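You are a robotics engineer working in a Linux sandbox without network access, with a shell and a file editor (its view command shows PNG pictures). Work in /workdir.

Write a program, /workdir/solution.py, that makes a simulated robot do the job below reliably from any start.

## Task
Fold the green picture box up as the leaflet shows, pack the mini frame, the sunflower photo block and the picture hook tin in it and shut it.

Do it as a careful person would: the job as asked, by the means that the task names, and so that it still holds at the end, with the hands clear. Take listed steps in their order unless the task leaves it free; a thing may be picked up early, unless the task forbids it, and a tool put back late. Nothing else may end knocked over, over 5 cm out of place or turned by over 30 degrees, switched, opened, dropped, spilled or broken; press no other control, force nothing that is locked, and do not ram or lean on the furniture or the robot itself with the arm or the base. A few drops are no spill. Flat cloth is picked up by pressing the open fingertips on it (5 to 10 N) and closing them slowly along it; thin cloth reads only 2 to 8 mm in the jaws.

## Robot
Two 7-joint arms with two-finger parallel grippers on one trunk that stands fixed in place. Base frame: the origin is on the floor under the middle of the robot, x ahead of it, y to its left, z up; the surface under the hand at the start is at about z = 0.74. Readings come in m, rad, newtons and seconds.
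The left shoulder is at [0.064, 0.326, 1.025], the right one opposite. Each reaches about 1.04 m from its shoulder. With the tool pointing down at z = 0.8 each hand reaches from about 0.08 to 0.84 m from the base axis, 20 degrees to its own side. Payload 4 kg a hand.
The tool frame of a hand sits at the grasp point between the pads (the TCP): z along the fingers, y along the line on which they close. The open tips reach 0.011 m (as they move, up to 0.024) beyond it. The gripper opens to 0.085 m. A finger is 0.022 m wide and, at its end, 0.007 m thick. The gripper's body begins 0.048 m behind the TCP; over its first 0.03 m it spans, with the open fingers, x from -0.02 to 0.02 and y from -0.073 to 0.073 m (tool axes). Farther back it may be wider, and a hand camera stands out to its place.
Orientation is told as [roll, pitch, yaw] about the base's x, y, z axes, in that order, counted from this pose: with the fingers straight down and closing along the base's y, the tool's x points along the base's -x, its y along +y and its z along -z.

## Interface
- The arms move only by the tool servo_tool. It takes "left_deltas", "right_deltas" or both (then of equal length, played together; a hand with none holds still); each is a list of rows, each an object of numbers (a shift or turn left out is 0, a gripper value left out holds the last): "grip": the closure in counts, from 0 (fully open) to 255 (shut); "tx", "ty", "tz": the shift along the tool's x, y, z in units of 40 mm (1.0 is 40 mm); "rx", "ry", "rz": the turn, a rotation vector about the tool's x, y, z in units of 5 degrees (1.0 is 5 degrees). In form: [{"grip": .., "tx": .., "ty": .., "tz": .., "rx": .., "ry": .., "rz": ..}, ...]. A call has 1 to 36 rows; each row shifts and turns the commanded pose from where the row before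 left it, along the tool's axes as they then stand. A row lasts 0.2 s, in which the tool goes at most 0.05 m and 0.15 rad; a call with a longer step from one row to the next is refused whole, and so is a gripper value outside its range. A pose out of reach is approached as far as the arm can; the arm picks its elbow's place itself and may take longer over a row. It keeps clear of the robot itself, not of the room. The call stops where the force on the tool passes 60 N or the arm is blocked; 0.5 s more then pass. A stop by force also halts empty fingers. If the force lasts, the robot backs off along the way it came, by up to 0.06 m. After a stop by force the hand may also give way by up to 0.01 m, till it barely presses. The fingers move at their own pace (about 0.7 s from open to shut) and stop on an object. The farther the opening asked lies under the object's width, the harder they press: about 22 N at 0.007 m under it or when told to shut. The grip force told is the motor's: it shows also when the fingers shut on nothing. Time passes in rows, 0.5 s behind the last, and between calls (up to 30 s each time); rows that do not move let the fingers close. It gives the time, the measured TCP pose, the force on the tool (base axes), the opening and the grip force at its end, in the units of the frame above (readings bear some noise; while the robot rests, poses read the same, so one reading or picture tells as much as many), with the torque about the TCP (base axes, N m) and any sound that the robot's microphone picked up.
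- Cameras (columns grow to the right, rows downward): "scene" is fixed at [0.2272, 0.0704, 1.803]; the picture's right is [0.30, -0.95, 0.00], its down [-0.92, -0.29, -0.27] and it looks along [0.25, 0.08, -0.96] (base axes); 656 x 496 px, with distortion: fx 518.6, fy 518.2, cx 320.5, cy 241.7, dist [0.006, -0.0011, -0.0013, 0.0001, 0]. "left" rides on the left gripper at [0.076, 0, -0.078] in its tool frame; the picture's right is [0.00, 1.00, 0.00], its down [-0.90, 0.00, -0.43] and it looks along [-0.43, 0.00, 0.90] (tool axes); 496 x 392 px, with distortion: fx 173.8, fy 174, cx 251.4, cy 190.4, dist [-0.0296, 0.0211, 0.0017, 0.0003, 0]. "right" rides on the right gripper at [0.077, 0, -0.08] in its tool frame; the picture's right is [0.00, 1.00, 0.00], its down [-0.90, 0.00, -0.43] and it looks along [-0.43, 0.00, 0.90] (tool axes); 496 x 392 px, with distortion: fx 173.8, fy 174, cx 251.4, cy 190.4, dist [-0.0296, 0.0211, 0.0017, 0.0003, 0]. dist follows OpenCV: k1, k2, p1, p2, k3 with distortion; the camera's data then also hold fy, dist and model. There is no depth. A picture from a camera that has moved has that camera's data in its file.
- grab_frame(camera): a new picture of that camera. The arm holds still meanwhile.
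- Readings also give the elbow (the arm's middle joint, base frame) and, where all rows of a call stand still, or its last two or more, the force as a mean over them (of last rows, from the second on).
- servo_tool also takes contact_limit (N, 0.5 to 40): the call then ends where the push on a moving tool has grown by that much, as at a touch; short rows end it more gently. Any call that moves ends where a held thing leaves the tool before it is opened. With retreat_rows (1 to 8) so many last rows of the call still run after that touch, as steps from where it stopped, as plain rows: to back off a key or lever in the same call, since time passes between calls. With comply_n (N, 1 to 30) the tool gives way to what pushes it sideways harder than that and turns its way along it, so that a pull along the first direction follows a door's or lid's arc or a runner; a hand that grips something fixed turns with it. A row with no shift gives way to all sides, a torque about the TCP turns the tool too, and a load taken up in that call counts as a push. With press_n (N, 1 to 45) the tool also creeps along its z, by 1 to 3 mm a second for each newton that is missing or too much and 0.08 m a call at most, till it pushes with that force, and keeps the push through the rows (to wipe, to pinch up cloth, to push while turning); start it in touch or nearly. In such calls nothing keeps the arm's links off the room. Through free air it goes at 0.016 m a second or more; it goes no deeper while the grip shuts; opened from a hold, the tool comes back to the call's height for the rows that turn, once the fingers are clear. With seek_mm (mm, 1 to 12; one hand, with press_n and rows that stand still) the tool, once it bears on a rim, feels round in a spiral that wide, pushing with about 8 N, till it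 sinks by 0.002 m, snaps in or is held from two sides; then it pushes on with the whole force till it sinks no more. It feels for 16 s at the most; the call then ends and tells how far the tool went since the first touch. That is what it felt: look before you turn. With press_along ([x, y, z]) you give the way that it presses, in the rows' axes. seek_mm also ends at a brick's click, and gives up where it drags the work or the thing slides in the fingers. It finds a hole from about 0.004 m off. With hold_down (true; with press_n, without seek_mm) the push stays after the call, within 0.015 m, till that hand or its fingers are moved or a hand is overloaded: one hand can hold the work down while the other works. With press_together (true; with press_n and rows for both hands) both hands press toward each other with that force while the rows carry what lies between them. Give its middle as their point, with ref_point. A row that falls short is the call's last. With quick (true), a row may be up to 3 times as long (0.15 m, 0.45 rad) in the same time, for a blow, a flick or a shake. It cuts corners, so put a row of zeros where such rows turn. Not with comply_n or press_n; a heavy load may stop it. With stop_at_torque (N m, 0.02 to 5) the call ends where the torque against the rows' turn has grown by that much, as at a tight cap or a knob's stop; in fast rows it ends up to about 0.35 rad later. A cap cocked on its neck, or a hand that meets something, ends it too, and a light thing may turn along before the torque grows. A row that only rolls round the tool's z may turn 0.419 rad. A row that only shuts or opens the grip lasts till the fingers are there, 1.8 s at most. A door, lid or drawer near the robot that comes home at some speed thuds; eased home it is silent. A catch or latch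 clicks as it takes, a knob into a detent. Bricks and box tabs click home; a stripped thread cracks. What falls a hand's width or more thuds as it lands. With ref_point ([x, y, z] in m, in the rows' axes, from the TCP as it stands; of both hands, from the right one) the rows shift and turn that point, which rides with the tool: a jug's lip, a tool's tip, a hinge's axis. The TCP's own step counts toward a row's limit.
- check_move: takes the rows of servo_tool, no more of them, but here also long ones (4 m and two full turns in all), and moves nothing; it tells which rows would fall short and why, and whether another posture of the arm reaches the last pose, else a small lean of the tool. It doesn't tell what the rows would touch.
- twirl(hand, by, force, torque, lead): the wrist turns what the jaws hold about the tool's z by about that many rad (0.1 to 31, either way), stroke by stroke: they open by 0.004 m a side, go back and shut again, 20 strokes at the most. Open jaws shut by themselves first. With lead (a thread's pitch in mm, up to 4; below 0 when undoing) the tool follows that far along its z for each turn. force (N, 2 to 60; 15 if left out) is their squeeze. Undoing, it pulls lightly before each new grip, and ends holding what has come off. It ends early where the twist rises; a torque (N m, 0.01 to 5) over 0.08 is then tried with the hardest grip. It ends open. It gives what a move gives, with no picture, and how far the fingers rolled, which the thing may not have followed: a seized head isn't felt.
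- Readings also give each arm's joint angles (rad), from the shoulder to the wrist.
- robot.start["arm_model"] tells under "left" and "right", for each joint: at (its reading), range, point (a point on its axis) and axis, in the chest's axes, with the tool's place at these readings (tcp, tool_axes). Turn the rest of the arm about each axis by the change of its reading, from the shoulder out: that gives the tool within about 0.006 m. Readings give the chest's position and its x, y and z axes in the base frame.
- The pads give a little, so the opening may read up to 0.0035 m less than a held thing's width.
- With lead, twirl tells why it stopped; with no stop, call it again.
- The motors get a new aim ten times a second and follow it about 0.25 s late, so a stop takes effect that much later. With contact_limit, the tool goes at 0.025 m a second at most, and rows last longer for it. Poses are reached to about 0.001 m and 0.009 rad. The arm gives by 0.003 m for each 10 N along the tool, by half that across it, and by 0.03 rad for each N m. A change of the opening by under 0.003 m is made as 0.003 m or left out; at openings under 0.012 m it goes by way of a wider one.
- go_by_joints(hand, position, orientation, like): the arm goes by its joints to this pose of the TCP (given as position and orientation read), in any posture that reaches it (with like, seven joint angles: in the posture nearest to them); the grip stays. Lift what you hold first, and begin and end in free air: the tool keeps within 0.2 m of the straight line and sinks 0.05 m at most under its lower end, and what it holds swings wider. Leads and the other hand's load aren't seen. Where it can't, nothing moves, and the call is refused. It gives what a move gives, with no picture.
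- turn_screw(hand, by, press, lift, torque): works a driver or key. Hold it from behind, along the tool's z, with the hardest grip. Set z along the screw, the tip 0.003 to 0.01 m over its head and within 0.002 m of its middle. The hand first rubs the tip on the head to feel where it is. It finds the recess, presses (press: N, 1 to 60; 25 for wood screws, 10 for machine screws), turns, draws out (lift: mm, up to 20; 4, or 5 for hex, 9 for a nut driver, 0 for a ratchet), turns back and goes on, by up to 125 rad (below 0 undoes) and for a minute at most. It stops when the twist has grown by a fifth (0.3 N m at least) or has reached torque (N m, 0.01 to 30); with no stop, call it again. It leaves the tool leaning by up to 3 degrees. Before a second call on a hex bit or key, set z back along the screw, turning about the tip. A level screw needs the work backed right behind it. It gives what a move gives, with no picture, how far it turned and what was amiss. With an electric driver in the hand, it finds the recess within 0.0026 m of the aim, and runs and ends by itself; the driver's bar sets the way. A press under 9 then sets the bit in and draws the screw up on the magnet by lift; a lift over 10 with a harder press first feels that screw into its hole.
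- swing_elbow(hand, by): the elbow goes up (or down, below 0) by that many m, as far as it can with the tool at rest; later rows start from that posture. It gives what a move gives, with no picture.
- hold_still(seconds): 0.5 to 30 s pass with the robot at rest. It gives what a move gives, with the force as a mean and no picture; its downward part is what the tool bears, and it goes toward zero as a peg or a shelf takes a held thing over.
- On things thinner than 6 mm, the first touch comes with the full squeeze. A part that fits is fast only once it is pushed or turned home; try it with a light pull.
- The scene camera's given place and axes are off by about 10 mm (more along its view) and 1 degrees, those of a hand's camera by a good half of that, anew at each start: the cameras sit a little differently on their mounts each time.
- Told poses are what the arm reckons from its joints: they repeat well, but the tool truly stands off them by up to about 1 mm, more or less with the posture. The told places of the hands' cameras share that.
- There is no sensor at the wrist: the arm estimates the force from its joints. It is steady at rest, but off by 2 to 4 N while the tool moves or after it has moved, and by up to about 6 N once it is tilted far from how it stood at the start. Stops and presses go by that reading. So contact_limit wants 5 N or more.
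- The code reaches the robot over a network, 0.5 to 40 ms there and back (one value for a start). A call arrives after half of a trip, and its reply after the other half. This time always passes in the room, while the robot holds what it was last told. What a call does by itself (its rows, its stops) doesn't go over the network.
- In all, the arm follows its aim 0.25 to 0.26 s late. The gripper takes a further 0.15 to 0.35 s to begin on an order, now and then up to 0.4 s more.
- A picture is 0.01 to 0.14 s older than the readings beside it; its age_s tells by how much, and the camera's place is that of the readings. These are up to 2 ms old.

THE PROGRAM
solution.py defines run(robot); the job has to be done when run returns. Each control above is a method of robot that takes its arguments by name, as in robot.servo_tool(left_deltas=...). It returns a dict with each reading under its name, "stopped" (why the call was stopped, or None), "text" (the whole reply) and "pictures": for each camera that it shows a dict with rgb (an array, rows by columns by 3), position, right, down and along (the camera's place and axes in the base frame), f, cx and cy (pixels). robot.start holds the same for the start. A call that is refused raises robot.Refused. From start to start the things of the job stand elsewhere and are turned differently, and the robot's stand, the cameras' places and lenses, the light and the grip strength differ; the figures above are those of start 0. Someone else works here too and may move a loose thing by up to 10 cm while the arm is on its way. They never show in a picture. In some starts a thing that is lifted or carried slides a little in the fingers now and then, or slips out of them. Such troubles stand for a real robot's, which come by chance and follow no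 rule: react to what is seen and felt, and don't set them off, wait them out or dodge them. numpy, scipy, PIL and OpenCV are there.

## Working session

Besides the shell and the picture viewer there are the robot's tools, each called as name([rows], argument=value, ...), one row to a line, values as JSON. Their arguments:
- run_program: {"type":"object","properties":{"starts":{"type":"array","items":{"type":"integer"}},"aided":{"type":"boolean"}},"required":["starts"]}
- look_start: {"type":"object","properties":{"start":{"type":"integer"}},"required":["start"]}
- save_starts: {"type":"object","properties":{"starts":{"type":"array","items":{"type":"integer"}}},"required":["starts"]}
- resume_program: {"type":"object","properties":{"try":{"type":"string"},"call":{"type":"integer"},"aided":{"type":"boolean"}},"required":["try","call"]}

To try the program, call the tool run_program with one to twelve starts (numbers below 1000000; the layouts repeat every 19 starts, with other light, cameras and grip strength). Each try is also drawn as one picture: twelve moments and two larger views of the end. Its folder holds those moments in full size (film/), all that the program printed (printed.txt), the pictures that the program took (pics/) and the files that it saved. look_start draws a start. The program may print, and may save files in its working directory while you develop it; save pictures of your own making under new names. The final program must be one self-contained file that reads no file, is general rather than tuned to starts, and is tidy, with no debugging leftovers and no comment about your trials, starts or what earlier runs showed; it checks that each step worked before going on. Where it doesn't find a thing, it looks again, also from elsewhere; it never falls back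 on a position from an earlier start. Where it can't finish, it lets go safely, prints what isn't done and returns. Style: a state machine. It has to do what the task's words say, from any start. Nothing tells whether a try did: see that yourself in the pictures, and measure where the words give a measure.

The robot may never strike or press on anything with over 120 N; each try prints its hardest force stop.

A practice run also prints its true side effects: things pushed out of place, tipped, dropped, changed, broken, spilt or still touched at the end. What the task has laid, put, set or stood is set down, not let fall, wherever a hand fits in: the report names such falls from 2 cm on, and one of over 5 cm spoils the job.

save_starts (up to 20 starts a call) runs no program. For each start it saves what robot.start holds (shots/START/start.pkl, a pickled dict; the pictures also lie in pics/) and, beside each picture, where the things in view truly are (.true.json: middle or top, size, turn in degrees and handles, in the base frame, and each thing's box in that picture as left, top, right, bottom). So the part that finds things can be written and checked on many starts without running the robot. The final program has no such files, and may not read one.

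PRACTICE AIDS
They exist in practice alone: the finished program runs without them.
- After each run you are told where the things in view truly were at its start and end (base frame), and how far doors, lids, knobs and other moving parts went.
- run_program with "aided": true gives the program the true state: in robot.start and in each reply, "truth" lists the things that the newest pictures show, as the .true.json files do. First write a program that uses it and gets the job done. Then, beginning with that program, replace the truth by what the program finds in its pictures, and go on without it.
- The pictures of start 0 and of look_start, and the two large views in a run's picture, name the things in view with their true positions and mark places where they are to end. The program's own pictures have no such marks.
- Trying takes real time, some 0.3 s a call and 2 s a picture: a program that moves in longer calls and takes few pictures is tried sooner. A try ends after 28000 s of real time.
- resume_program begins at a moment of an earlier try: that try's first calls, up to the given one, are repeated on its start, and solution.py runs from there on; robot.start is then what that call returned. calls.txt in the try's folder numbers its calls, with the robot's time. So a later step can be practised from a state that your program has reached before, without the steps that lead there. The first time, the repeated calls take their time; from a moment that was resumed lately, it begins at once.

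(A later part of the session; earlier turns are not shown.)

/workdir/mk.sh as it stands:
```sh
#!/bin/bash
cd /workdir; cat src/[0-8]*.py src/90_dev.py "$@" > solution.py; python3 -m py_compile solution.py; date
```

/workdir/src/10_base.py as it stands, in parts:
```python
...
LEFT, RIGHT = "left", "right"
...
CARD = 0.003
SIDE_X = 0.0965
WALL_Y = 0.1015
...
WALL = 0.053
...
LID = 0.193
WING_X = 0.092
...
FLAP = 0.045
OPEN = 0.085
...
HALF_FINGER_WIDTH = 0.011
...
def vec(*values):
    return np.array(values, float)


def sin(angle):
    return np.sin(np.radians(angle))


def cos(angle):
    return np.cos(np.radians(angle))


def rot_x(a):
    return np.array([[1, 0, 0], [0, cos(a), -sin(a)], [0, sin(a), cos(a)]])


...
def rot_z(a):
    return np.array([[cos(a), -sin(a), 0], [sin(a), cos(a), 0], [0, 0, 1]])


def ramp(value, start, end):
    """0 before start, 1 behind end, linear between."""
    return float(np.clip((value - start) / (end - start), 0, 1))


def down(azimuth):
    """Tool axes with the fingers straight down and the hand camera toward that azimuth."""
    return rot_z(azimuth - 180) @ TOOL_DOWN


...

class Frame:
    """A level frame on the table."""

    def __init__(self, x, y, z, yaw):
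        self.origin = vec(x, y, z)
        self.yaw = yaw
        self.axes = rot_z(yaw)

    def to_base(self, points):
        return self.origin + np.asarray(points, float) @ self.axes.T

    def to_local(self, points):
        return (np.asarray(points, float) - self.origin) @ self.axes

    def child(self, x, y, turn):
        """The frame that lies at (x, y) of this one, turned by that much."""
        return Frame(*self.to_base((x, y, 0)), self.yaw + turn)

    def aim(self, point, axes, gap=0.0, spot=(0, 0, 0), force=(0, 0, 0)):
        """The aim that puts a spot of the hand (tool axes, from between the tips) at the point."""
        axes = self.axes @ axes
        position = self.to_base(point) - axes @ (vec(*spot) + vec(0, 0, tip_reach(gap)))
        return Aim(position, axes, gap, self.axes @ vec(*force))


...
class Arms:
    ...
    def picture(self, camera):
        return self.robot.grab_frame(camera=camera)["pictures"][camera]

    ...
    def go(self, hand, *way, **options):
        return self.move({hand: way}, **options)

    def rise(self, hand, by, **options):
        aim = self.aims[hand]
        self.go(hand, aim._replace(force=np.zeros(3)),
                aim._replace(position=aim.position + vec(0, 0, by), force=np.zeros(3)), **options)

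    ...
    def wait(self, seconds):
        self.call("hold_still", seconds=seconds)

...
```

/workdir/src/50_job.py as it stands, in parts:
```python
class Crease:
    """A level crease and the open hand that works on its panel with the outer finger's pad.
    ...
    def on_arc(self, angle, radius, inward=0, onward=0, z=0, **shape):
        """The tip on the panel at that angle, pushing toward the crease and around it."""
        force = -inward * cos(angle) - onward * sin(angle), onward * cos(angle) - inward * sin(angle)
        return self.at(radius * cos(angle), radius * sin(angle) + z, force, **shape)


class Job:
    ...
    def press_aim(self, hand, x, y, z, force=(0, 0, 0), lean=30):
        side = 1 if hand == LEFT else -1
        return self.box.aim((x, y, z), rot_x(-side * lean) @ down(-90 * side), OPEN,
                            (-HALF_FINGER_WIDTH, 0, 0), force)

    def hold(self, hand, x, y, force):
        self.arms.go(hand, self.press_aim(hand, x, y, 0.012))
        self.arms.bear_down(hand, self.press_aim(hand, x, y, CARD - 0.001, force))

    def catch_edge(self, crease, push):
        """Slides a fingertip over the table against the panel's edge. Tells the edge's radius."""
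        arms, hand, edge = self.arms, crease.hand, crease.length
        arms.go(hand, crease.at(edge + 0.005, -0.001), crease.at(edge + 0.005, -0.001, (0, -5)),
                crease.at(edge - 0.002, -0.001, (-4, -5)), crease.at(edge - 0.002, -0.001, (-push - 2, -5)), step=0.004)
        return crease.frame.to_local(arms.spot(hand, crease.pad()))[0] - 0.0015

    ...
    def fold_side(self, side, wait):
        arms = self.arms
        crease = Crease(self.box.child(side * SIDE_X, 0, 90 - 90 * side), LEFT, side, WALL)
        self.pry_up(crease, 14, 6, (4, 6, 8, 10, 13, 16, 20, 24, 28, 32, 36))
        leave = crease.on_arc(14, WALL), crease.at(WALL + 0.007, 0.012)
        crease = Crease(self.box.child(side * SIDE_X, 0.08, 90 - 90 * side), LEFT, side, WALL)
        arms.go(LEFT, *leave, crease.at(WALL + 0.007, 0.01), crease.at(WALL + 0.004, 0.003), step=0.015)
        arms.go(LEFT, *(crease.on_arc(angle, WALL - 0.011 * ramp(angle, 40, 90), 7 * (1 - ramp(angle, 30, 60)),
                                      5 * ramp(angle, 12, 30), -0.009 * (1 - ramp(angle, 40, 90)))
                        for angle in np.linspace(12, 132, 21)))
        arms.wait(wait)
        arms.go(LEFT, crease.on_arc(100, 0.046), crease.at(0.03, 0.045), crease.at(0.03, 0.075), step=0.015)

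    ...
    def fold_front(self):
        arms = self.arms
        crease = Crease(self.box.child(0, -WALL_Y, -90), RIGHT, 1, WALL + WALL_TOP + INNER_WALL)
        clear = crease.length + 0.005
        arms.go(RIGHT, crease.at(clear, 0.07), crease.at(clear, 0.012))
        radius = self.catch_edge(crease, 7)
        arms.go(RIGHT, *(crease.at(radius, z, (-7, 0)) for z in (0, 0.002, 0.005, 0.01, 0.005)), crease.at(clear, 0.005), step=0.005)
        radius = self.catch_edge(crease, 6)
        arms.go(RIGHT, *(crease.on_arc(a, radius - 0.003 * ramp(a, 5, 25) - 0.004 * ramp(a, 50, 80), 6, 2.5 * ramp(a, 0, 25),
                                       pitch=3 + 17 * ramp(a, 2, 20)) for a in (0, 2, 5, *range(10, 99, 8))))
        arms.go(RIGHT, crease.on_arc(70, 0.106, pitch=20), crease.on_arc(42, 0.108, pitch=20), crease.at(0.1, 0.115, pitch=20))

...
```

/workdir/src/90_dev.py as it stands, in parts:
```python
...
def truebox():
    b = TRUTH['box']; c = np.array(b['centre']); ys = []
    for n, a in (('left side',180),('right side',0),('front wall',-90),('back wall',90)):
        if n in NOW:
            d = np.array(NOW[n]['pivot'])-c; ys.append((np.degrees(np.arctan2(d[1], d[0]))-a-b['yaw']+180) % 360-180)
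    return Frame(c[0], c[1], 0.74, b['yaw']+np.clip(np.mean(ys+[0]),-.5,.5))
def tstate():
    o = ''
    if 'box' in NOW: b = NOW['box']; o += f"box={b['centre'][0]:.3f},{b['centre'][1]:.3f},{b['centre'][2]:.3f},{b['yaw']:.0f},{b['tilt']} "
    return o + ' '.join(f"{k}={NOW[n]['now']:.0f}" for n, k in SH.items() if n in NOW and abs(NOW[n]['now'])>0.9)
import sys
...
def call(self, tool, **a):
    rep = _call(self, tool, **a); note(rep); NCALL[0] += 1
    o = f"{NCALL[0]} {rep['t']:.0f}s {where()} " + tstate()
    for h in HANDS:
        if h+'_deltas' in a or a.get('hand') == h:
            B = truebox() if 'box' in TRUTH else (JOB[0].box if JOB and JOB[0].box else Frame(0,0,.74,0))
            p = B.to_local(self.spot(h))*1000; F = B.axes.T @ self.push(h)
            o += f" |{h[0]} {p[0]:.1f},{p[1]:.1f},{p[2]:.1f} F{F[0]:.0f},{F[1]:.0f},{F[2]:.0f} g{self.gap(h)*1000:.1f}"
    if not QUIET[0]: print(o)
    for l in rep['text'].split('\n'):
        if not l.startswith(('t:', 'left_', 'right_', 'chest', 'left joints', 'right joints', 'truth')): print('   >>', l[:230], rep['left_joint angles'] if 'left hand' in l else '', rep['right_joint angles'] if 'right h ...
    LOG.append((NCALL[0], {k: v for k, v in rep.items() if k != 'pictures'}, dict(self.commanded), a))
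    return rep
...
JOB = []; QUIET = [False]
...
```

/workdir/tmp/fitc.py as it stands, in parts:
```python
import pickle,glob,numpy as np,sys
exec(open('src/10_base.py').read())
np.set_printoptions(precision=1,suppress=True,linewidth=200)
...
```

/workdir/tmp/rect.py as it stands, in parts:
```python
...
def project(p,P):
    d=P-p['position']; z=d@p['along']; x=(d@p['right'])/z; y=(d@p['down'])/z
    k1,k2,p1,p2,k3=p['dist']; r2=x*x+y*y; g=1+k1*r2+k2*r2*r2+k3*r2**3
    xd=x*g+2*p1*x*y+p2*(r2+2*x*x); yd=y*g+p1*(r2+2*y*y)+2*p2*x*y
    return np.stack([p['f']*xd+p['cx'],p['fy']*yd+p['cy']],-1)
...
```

resume_program(try="024_start0", call=80, aided=true)

```text
start 0: the program ran to its end; ended at 252 s after 11 calls; force stops 0; side effects: none; picture: runs/025_start0/film.png
truly, at the start (base frame, m): green picture box middle [0.552, 0.218, 0.741], turned -10.0 degrees; mini frame middle [0.479, -0.131, 0.748], turned -62.0 degrees; green picture box inside top [0.553, 0.22, 0.743], turned -10.0 degrees; sunflower photo block middle [0.664, -0.159, 0.748], turned -14.0 degrees; picture hook tin middle [0.409, -0.04, 0.748], turned -66.0 degrees; green picture box left side middle [0.431, 0.24, 0.741], turned to 0.0 degrees (shut 90.0, open 0.0); green picture box left back ear middle [0.454, 0.366, 0.741], turned to 0.0 degrees (shut 90.0, open 0.0); green picture box back wall middle [0.575, 0.344, 0.741], turned to -0.0 degrees (shut 90.0, open 0.0); green picture box left front ear middle [0.408, 0.115, 0.741], turned to -0.0 degrees (shut 90.0, open 0.0); green picture box front wall middle [0.529, 0.092, 0.741], turned to -0.0 degrees (shut 90.0, open 0.0); green picture box wall top middle [0.524, 0.062, 0.741], turned to -0.0 degrees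 (shut 90.0, open 0.0); green picture box right side middle [0.673, 0.196, 0.741], turned to 0.0 degrees (shut 90.0, open 0.0); green picture box left lid wing middle [0.487, 0.489, 0.741], turned to 0.0 degrees (shut 90.0, open 0.0); green picture box inner wall middle [0.518, 0.033, 0.741], turned to 0.0 degrees (shut 90.0, open 0.0); green picture box right back ear middle [0.696, 0.321, 0.741], turned to 0.0 degrees (shut 90.0, open 0.0); green picture box lid middle [0.598, 0.465, 0.741], turned to 0.0 degrees (shut 90.0, open 0.0)
truly, at the end (base frame, m): green picture box middle [0.554, 0.202, 0.741], turned -11.0 degrees; mini frame middle [0.479, -0.131, 0.748], turned -62.0 degrees; green picture box inside top [0.554, 0.203, 0.743], turned -11.0 degrees; sunflower photo block middle [0.664, -0.159, 0.748], turned -14.0 degrees; picture hook tin middle [0.397, -0.093, 0.748], turned -65.0 degrees; green picture box right front ear middle [0.602, 0.092, 0.769], turned to 89.6 degrees (shut 90.0, open 0.0); green picture box inner wall middle [0.536, 0.108, 0.77], turned to 99.6 degrees (shut 90.0, open 0.0); green picture box front wall middle [0.535, 0.101, 0.768], turned to 89.6 degrees (shut 90.0, open 0.0); green picture box wall top middle [0.536, 0.105, 0.795], turned to 79.5 degrees (shut 90.0, open 0.0); green picture box left side middle [0.458, 0.22, 0.768], turned to 88.8 degrees (shut 90.0, open 0.0); green picture box right side middle [0.649, 0.184, 0.768], turned to 88.8 degrees (shut 90.0, open 0.0); green picture box left back ear middle [0.506, 0.319, 0.769], turned to 72.6 degrees (shut 90.0, open 0.0); green picture box right back ear middle [0.642, 0.295, 0.769], turned to 70.4 degrees (shut 90.0, open 0.0); green picture box back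 wall middle [0.578, 0.328, 0.742], turned to 0.1 degrees (shut 90.0, open 0.0); green picture box leaflet middle [0.857, 0.22, 0.873], turned -99.0 degrees; green picture box left lid wing middle [0.49, 0.473, 0.742], turned to 0.1 degrees (shut 90.0, open 0.0)
truly, parts that move: green picture box left side turns from 90 (shut) to 0 (open) degrees: 0 at the start, 0 to 91.2 on the way, 88.8 at the end; green picture box left back ear turns from 90 (shut) to 0 (open) degrees: 0 at the start, 0 to 72.7 on the way, 72.6 at the end; green picture box back wall turns from 90 (shut) to 0 (open) degrees: -0 at the start, -0.3 to 0.9 on the way, 0.1 at the end; green picture box left front ear turns from 90 (shut) to 0 (open) degrees: -0 at the start, -0 to -0 on the way, -0 at the end; green picture box front wall turns from 90 (shut) to 0 (open) degrees: -0 at the start, -0 to 90.5 on the way, 89.6 at the end; green picture box wall top turns from 90 (shut) to 0 (open) degrees: -0 at the start, -0 to 97.1 on the way, 79.5 at the end; green picture box right side turns from 90 (shut) to 0 (open) degrees: 0 at the start, 0 to 91 on the way, 88.8 at the end; green picture box left lid wing turns from 90 (shut) to 0 (open) degrees: 0 at the start, 0 to 0.1 on the way, 0.1 at the end
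1 242s experiment:489 box=0.551,0.203,0.742,-10,0 Ls=88 Rs=88 LB=73 RB=70 fw=90 wt=72 iw=108 |r -114.7,-55.7,83.7 F-0,1,1 g59.3
2 243s experiment:491 box=0.553,0.203,0.742,-10,1 Ls=88 Rs=88 LB=73 RB=70 fw=90 wt=74 iw=106 |l 47.5,-99.0,9.3 F1,-1,-6 g10.1
3 245s experiment:491 box=0.553,0.204,0.743,-10,1 Ls=89 Rs=89 LB=73 RB=70 fw=90 wt=77 iw=103 |l 48.0,-99.8,10.1 F1,-0,-5 g12.9
4 246s experiment:491 box=0.554,0.206,0.743,-10,1 Ls=89 Rs=89 LB=73 RB=70 fw=90 wt=80 iw=101 |l 47.3,-101.4,9.4 F2,2,-6 g15.2
   >> heard: click, click  
5 248s experiment:491 box=0.553,0.204,0.743,-10,1 Ls=89 Rs=89 LB=73 RB=70 fw=90 wt=80 iw=101 |l 47.5,-99.4,8.8 F4,-3,-2 g11.7
6 249s experiment:491 box=0.553,0.202,0.743,-10,0 Ls=89 Rs=89 LB=73 RB=70 fw=90 wt=80 iw=101 |l 47.3,-98.8,8.0 F2,0,0 g9.4
7 pic right experiment:492 box=0.553,0.202,0.743,-10,0 Ls=89 Rs=89 LB=73 RB=70 fw=90 wt=80 iw=101
8 250s experiment:493 box=0.554,0.202,0.741,-11,0 Ls=89 Rs=89 LB=73 RB=70 fw=90 wt=80 iw=100 |l 47.6,-98.3,8.2 F2,-1,1 g14.4
9 252s experiment:494 box=0.554,0.202,0.741,-11,0 Ls=89 Rs=89 LB=73 RB=70 fw=90 wt=80 iw=100 |l 47.6,-98.5,9.4 F2,-0,2 g22.2
10 pic left experiment:495 box=0.554,0.202,0.741,-11,0 Ls=89 Rs=89 RF=90 LB=73 RB=70 fw=90 wt=80 iw=100
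11 pic right experiment:495 box=0.554,0.202,0.741,-11,0 Ls=89 Rs=89 RF=90 LB=73 RB=70 fw=90 wt=80 iw=100
```

```bash
cd /workdir && cat tmp/rect.py; ls tmp; python3 -c "
import pickle
P=pickle.load(open('tmp/poses.pkl','rb'))
print(type(P))
for k in (P if isinstance(P,dict) else range(len(P))): print(k,P[k])"
```

```text
import numpy as np,cv2,pickle
def project(p,P):
    d=P-p['position']; z=d@p['along']; x=(d@p['right'])/z; y=(d@p['down'])/z
    k1,k2,p1,p2,k3=p['dist']; r2=x*x+y*y; g=1+k1*r2+k2*r2*r2+k3*r2**3
    xd=x*g+2*p1*x*y+p2*(r2+2*x*x); yd=y*g+p1*(r2+2*y*y)+2*p2*x*y
    return np.stack([p['f']*xd+p['cx'],p['fy']*yd+p['cy']],-1)
if __name__=='__main__':
    poses=pickle.load(open('tmp/poses.pkl','rb'))
    rows=[]
    for s,cam in [(3,'scene'),(11,'scene'),(9,'scene'),(7,'left')]:
        d=pickle.load(open(f'shots/{s}/start.pkl','rb')); x,y,yaw=poses[s]
        V,U=np.meshgrid(np.arange(0.43,-0.25,-0.0007),np.arange(0.18,-0.18,-0.0007))
        P=np.stack([x+U*np.cos(yaw)-V*np.sin(yaw),y+U*np.sin(yaw)+V*np.cos(yaw),0*U+0.743],-1)
        q=project(d['pictures'][cam],P).astype(np.float32)
        rows.append(cv2.remap(d['pictures'][cam]['rgb'],q[...,0],q[...,1],cv2.INTER_CUBIC))
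    cv2.imwrite('tmp/rect.png',np.vstack([np.hstack(rows[:2]),np.hstack(rows[2:])])[...,::-1])
a.png
fitc.py
geo.py
geo2.py
k.py
leaf.png
poses.pkl
rect.png
rect.py
sc0.png
sc12.png
sc18.png
sc6.png
top.py
<class 'dict'>
0 (np.float64(0.552), np.float64(0.218), np.float64(-0.18311081726248402))
1 (np.float64(0.508), np.float64(0.149), np.float64(-0.10261315134272708))
2 (np.float64(0.461), np.float64(0.18), np.float64(0.2465159409320279))
3 (np.float64(0.533), np.float64(0.106), np.float64(0.04790851816949959))
4 (np.float64(0.597), np.float64(0.294), np.float64(-0.13220310025502546))
5 (np.float64(0.647), np.float64(0.175), np.float64(0.30084516492133484))
6 (np.float64(0.626), np.float64(0.141), np.float64(0.17679473721032712))
7 (np.float64(0.503), np.float64(0.269), np.float64(0.2300461447921116))
8 (np.float64(0.521), np.float64(0.24), np.float64(0.372987721800061))
9 (np.float64(0.442), np.float64(0.236), np.float64(-0.32275356308737213))
10 (np.float64(0.545), np.float64(0.139), np.float64(0.1926174392158193))
11 (np.float64(0.576), np.float64(0.144), np.float64(-0.015943979116591844))
12 (np.float64(0.598), np.float64(0.225), np.float64(0.4454677939278282))
13 (np.float64(0.561), np.float64(0.14), np.float64(0.36063584263471826))
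14 (np.float64(0.455), np.float64(0.093), np.float64(-0.31526182066293695))
15 (np.float64(0.53), np.float64(0.164), np.float64(0.5576321976566883))
16 (np.float64(0.564), np.float64(0.129), np.float64(0.24142838218545037))
17 (np.float64(0.591), np.float64(0.112), np.float64(-0.20186380535889992))
18 (np.float64(0.528), np.float64(0.163), np.float64(0.11094834198080972))
```

View /workdir/tmp/rect.png

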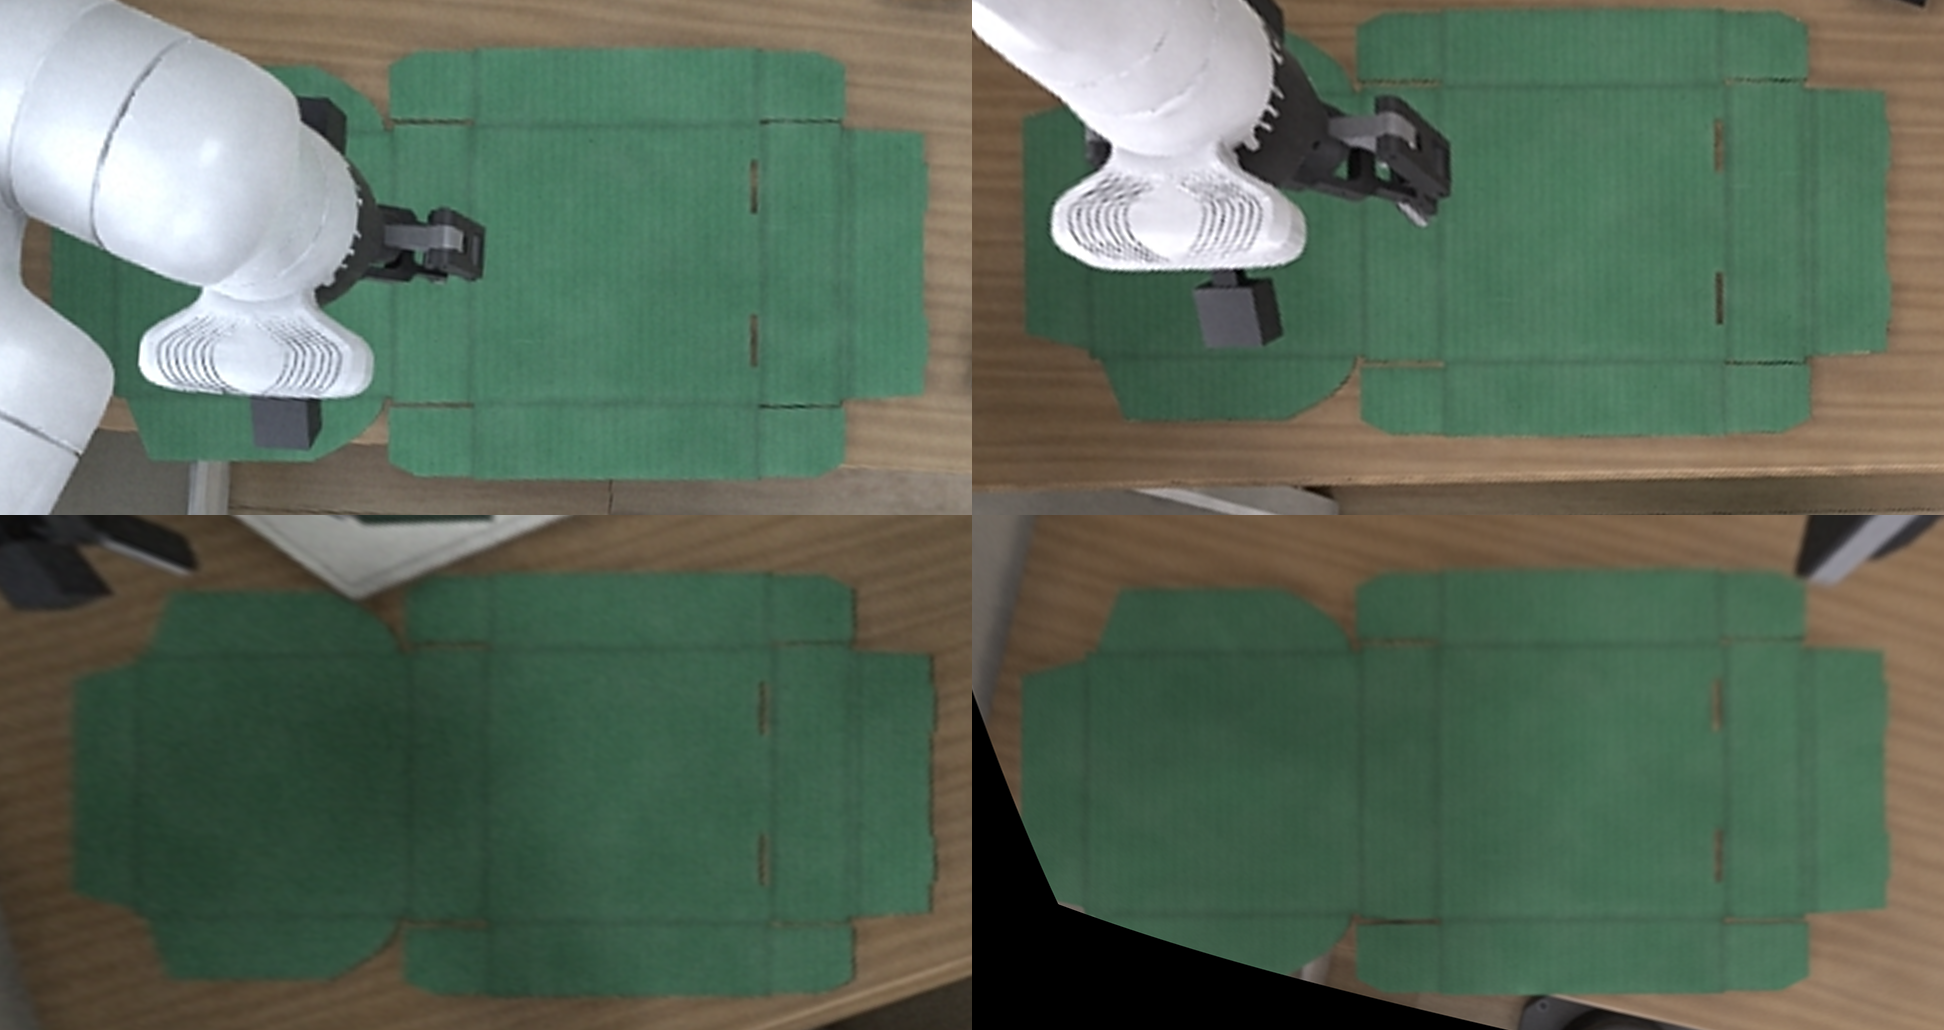

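View /workdir/tmp/leaf.png

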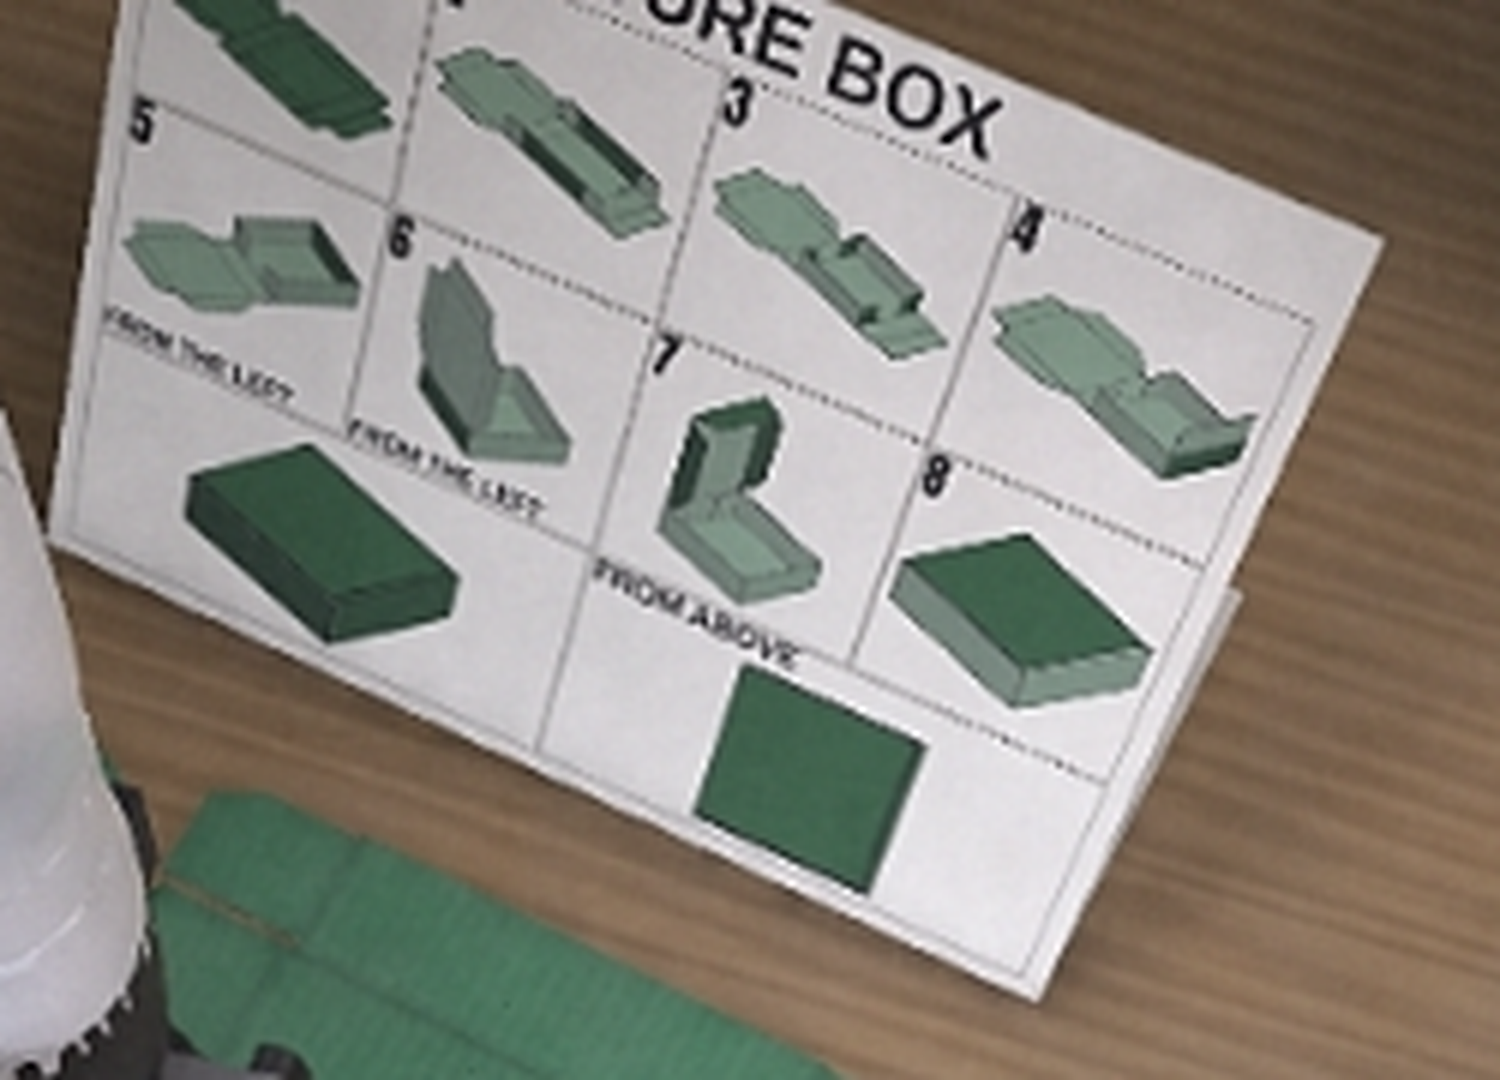

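```bash
cd /workdir && python3 - <<'E'
s=open('src/10_base.py').read()
old=s[s.index('class Frame:'):s.index('    def aim(self, point')]
new='''class Frame:
    """A place and three axes in the base frame."""

    def __init__(self, origin, axes):
        self.origin, self.axes = vec(*origin), axes

    @property
    def yaw(self):
        return np.degrees(np.arctan2(self.axes[1, 0], self.axes[0, 0]))

    def to_base(self, points):
        return self.origin + np.asarray(points, float) @ self.axes.T

    def to_local(self, points):
        return (np.asarray(points, float) - self.origin) @ self.axes

    def child(self, point, turn):
        """The frame that lies at a point of this one, turned by that matrix."""
        return Frame(self.to_base(point), self.axes @ turn)

'''
s=s.replace(old,new); open('src/10_base.py','w').write(s)
s=open('src/50_job.py').read()
s=s.replace('child(side * SIDE_X, 0, 90 - 90 * side)','child((side * SIDE_X, 0, 0), rot_z(90 - 90 * side))').replace('child(side * SIDE_X, 0.08, 90 - 90 * side)','child((side * SIDE_X, 0.08, 0), rot_z(90 - 90 * side))').replace('child(0, -WALL_Y, -90)','child((0, -WALL_Y, 0), rot_z(-90))')
s+='''
    def lid_frame(self, angle):
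        """On the back crease, with y along the straight lid and z out of its inner face."""
        return self.box.child((0, WALL_Y, CARD / 2), rot_x(angle))

    def raise_lid(self):
        arms = self.arms
        crease = Crease(self.box.child((0, WALL_Y, 0), rot_z(90)), LEFT, -1, WALL + LID + FLAP)
        clear = crease.length + 0.005
        arms.go(LEFT, crease.at(clear, 0.07), crease.at(clear, 0.012))
        radius = self.catch_edge(crease, 7)
        for angles in ((0, 0.5, 1, 2, 4, 7, 10, 14), (18, 23, 28), range(34, 93, 6)):
            arms.go(LEFT, *(crease.on_arc(a, radius - 0.002 * ramp(a, 5, 25) - 0.015 * ramp(a, 25, 50),
                                          6 * (1 - ramp(a, 15, 35)), 1.5 * ramp(a, 0, 20),
                                          pitch=3 + 22 * ramp(a, 1, 14) - 25 * ramp(a, 40, 80)) for a in angles))
        arms.go(LEFT, crease.on_arc(96, radius - 0.017, pitch=0))
        arms.wait(3)
        arms.go(LEFT, *(crease.on_arc(a, radius - 0.012, pitch=0) for a in range(84, 29, -6)))
        arms.rise(LEFT, 0.11)

    def fold_wing(self, side):
        arms = self.arms
        slope, radius = 58, 0.036
        top = WALL + 0.171

        def at(angle, lid=slope, yaw=None, lift=0):
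            late = ramp(angle, 60, 110)
            spot = vec((1 - 2 * late) * HALF_FINGER_WIDTH, -side * OPEN / 2, -0.014 * (1 - late))
            height = radius * sin(angle)
            if yaw is None:
                corner = height - (spot[0] + HALF_FINGER_WIDTH) * sin(slope) + spot[2] * cos(slope) - CARD
                yaw = np.degrees(np.arcsin(corner / OPEN / sin(slope)))
            point = side * (WING_X + radius * cos(angle)), top - 0.015 * late, height
            point = self.box.to_local(self.lid_frame(lid).to_base(point)) + vec(0, 0, lift)
            return self.box.aim(point, down(-90 - side * yaw), OPEN, spot)

        arms.go(LEFT, at(0, 32, -75, 0.14), at(0, 32, -75), at(0, 40, -75), at(0, 49, -75), at(0, slope, -60), at(0))
        for angles in ((8, 16, 24), (32, 45, 60), (75, 90), (100, 110), (120,), (130,), (138,)):
            arms.go(LEFT, *map(at, angles))
        arms.picture(RIGHT)
        arms.wait(8)
        arms.go(LEFT, at(110), at(85), at(65))
        arms.rise(LEFT, 0.08)
'''
open('src/50_job.py','w').write(s)
s=open('src/90_dev.py').read()
s=s.replace("Frame(c[0], c[1], 0.74, b['yaw']+np.clip(np.mean(ys+[0]),-.5,.5))","Frame((c[0], c[1], 0.74), rot_z(b['yaw']+np.clip(np.mean(ys+[0]),-.5,.5)))").replace("Frame(0,0,.74,0)","Frame((0,0,.74),np.eye(3))")
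s=s.replace("if n in NOW and abs(NOW[n]['now'])>0.9)","if n in NOW and changed(k, NOW[n]['now']))")
s=s.replace("def tstate():","LAST = {}\ndef changed(k, v, tol=0.9):\n    if np.abs(np.array(LAST.get(k, 0))-v).max() > tol: LAST[k] = v; return True\ndef tstate():")
s=s.replace("if 'box' in NOW: b = NOW['box'];","if 'box' in NOW and changed('box', np.r_[np.array(NOW['box']['centre'])*1000, NOW['box']['yaw'], NOW['box']['tilt']]): b = NOW['box'];")
open('src/90_dev.py','w').write(s)
E
cat > dev/x.py <<'E'
def experiment(robot):
    j = Job(robot); JOB.append(j); a = j.arms; j.box = box = truebox()
    a.rise(LEFT, 0.07)
    a.go(LEFT, box.aim((0.05, 0.3, 0.1), down(0), OPEN))
    a.go(RIGHT, j.press_aim(RIGHT, 0, -0.02, 0.08))
    j.hold(RIGHT, 0, -0.02, (0, 2, -38))
    j.box = truebox()
    j.raise_lid()
    a.picture('left')
    j.fold_wing(1)
    j.fold_wing(-1)
    a.picture('left'); a.picture('right'); a.picture('scene')
E
./mk.sh dev/x.py
```

```text
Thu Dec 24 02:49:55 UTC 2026
```

resume_program(try="025_start0", call=89, aided=true)

```text
start 0: the program ran to its end; ended at 269 s after 10 calls; force stops 0; side effects: picture box is still touched; picture: runs/026_start0/film.png
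truly, at the start (base frame, m): green picture box middle [0.552, 0.218, 0.741], turned -10.0 degrees; mini frame middle [0.479, -0.131, 0.748], turned -62.0 degrees; green picture box inside top [0.553, 0.22, 0.743], turned -10.0 degrees; sunflower photo block middle [0.664, -0.159, 0.748], turned -14.0 degrees; picture hook tin middle [0.409, -0.04, 0.748], turned -66.0 degrees; green picture box left side middle [0.431, 0.24, 0.741], turned to 0.0 degrees (shut 90.0, open 0.0); green picture box left back ear middle [0.454, 0.366, 0.741], turned to 0.0 degrees (shut 90.0, open 0.0); green picture box back wall middle [0.575, 0.344, 0.741], turned to -0.0 degrees (shut 90.0, open 0.0); green picture box left front ear middle [0.408, 0.115, 0.741], turned to -0.0 degrees (shut 90.0, open 0.0); green picture box front wall middle [0.529, 0.092, 0.741], turned to -0.0 degrees (shut 90.0, open 0.0); green picture box wall top middle [0.524, 0.062, 0.741], turned to -0.0 degrees (shut 90.0, open 0.0); green picture box right side middle [0.673, 0.196, 0.741], turned to 0.0 degrees (shut 90.0, open 0.0); green picture box left lid wing middle [0.487, 0.489, 0.741], turned to 0.0 degrees (shut 90.0, open 0.0); green picture box inner wall middle [0.518, 0.033, 0.741], turned to 0.0 degrees (shut 90.0, open 0.0); green picture box right back ear middle [0.696, 0.321, 0.741], turned to 0.0 degrees (shut 90.0, open 0.0); green picture box lid middle [0.598, 0.465, 0.741], turned to 0.0 degrees (shut 90.0, open 0.0)
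truly, at the end (base frame, m): green picture box middle [0.553, 0.198, 0.741], turned -11.0 degrees; mini frame middle [0.479, -0.131, 0.748], turned -62.0 degrees; green picture box inside top [0.553, 0.2, 0.743], turned -11.0 degrees; sunflower photo block middle [0.664, -0.159, 0.748], turned -14.0 degrees; picture hook tin middle [0.397, -0.093, 0.748], turned -65.0 degrees; green picture box lid flap middle [0.622, 0.561, 0.757], turned to 1.2 degrees (shut 90.0, open 0.0); green picture box inner wall middle [0.535, 0.105, 0.77], turned to 99.6 degrees (shut 90.0, open 0.0); green picture box front wall middle [0.533, 0.098, 0.768], turned to 89.6 degrees (shut 90.0, open 0.0); green picture box left side middle [0.457, 0.217, 0.768], turned to 88.7 degrees (shut 90.0, open 0.0); green picture box wall top middle [0.534, 0.102, 0.795], turned to 79.5 degrees (shut 90.0, open 0.0); green picture box right side middle [0.648, 0.18, 0.768], turned to 88.7 degrees (shut 90.0, open 0.0); green picture box right front ear middle [0.601, 0.089, 0.769], turned to 89.6 degrees (shut 90.0, open 0.0); green picture box lid middle [0.6, 0.445, 0.749], turned to 1.9 degrees (shut 90.0, open 0.0); green picture box left back ear middle [0.505, 0.316, 0.769], turned to 72.6 degrees (shut 90.0, open 0.0); green picture box back wall middle [0.577, 0.324, 0.742], turned to 1.7 degrees (shut 90.0, open 0.0); green picture box right back ear middle [0.641, 0.291, 0.769], turned to 70.4 degrees (shut 90.0, open 0.0)
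truly, parts that move: green picture box left side turns from 90 (shut) to 0 (open) degrees: 0 at the start, 0 to 88.8 on the way, 88.7 at the end; green picture box left back ear turns from 90 (shut) to 0 (open) degrees: 0 at the start, 0 to 72.6 on the way, 72.6 at the end; green picture box back wall turns from 90 (shut) to 0 (open) degrees: -0 at the start, -0 to 3.1 on the way, 1.7 at the end; green picture box left front ear turns from 90 (shut) to 0 (open) degrees: -0 at the start, -0 to 90 on the way, 89.6 at the end; green picture box front wall turns from 90 (shut) to 0 (open) degrees: -0 at the start, -0 to 90.5 on the way, 89.6 at the end; green picture box wall top turns from 90 (shut) to 0 (open) degrees: -0 at the start, -0 to 79.5 on the way, 79.5 at the end; green picture box right side turns from 90 (shut) to 0 (open) degrees: 0 at the start, 0 to 88.8 on the way, 88.7 at the end; green picture box left lid wing turns from 90 (shut) to 0 (open) degrees: 0 at the start, 0 to 0.1 on the way, 0.1 at the end
1 253s experiment:533 box=0.554,0.202,0.741,-11,0 Ls=89 Rs=89 LF=90 RF=90 LB=73 fw=90 wt=80 iw=100 |l 47.6,-98.2,79.6 F-1,-0,-0 g22.2
2 256s experiment:534  |l 48.3,299.8,101.6 F2,0,0 g84.6
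3 258s experiment:535  |r -1.6,-10.8,86.7 F-3,-1,2 g85.0
4 259s hold:344  |r -1.2,-10.3,18.9 F-2,-1,1 g85.0
5 261s bear_down:280  |r -2.8,-11.1,7.4 F-2,-5,-17 g86.2
6 262s bear_down:284  |r -3.2,-11.1,7.3 F-4,-4,-16 g86.2
7 263s bear_down:285 box=0.554,0.201,0.741,-11,0  |r -5.2,-9.6,6.9 F-7,-5,-28 g87.0
8 264s raise_lid:439  |l -2.5,355.1,15.9 F1,-1,-1 g84.6
9 266s catch_edge:350 box=0.553,0.200,0.741,-11,0  |l -3.1,350.2,1.0 F2,-12,-2 g85.4
10 269s raise_lid:442 box=0.553,0.198,0.741,-11,0 bw=3 lid=3 fl=1 |l -3.2,344.4,77.1 F2,1,0 g85.0
   >> the left forearm leant on something, up to 65 N  
   >> stops so far: 1  
   >> stopped in row 8 (left hand): the arm was blocked; the commanded pose is now the measured one [-0.71, 1.131, -0.604, 0.874, 0.241, 1.433, 0.49] 
FAILED stopped in row 8 (left hand): the arm was blocked; the commanded pose is now the measured one
```

View /workdir/runs/026_start0/film.png

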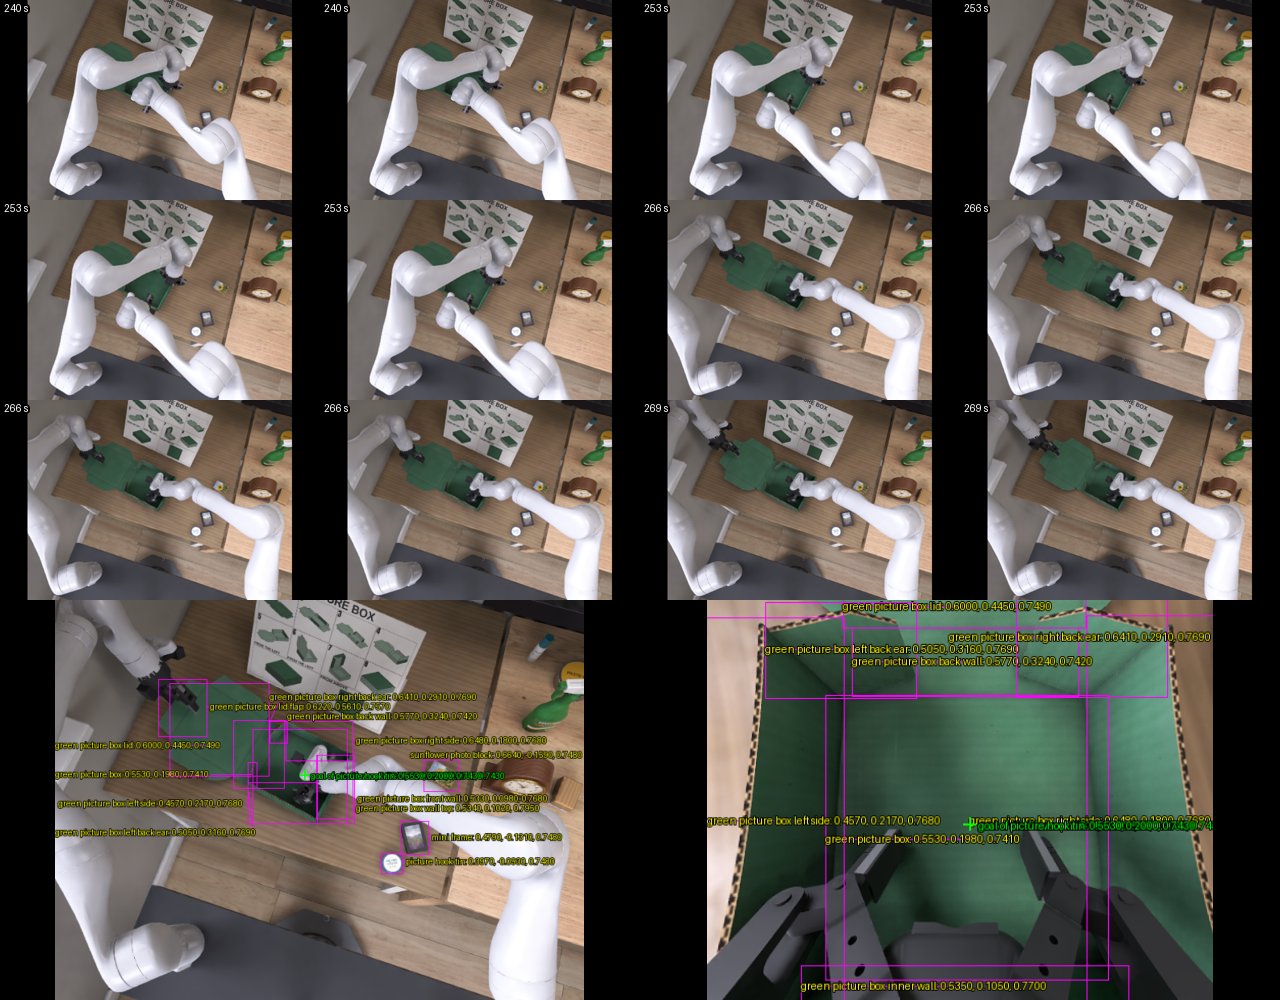

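```bash
cd /workdir && cat > tmp/top2.py <<'E'
import numpy as np,cv2,pickle,sys
sys.path.insert(0,'tmp')
from rect import project
poses=pickle.load(open('tmp/poses.pkl','rb'))
rows=[]
res=0.0036
for s in range(19):
    d=pickle.load(open(f'shots/{s}/start.pkl','rb'))
    Y,X=np.meshgrid(np.arange(1.0,-0.44,-res)[:400],np.arange(1.1,0.2,-res)[:250])
    P=np.stack([X,Y,0*X+0.74],-1)
    q=project(d['pictures']['scene'],P).astype(np.float32)
    im=cv2.remap(d['pictures']['scene']['rgb'],q[...,0],q[...,1],cv2.INTER_LINEAR).copy()
    for y in (0,0.7,0.8): c=int((1.0-y)/res); im[::4,c]=(255,0,0)
    for x in (0.5,): c=int((1.1-x)/res); im[c,::4]=(255,0,0)
    cv2.putText(im,str(s),(3,20),0,0.7,(255,255,0),2)
    rows.append(im)
rows.append(0*im)
cv2.imwrite('tmp/a.png',np.vstack([np.hstack(rows[i:i+4]) for i in range(0,20,4)])[...,::-1])
E
python3 tmp/top2.py
```

```text
(no output)
```

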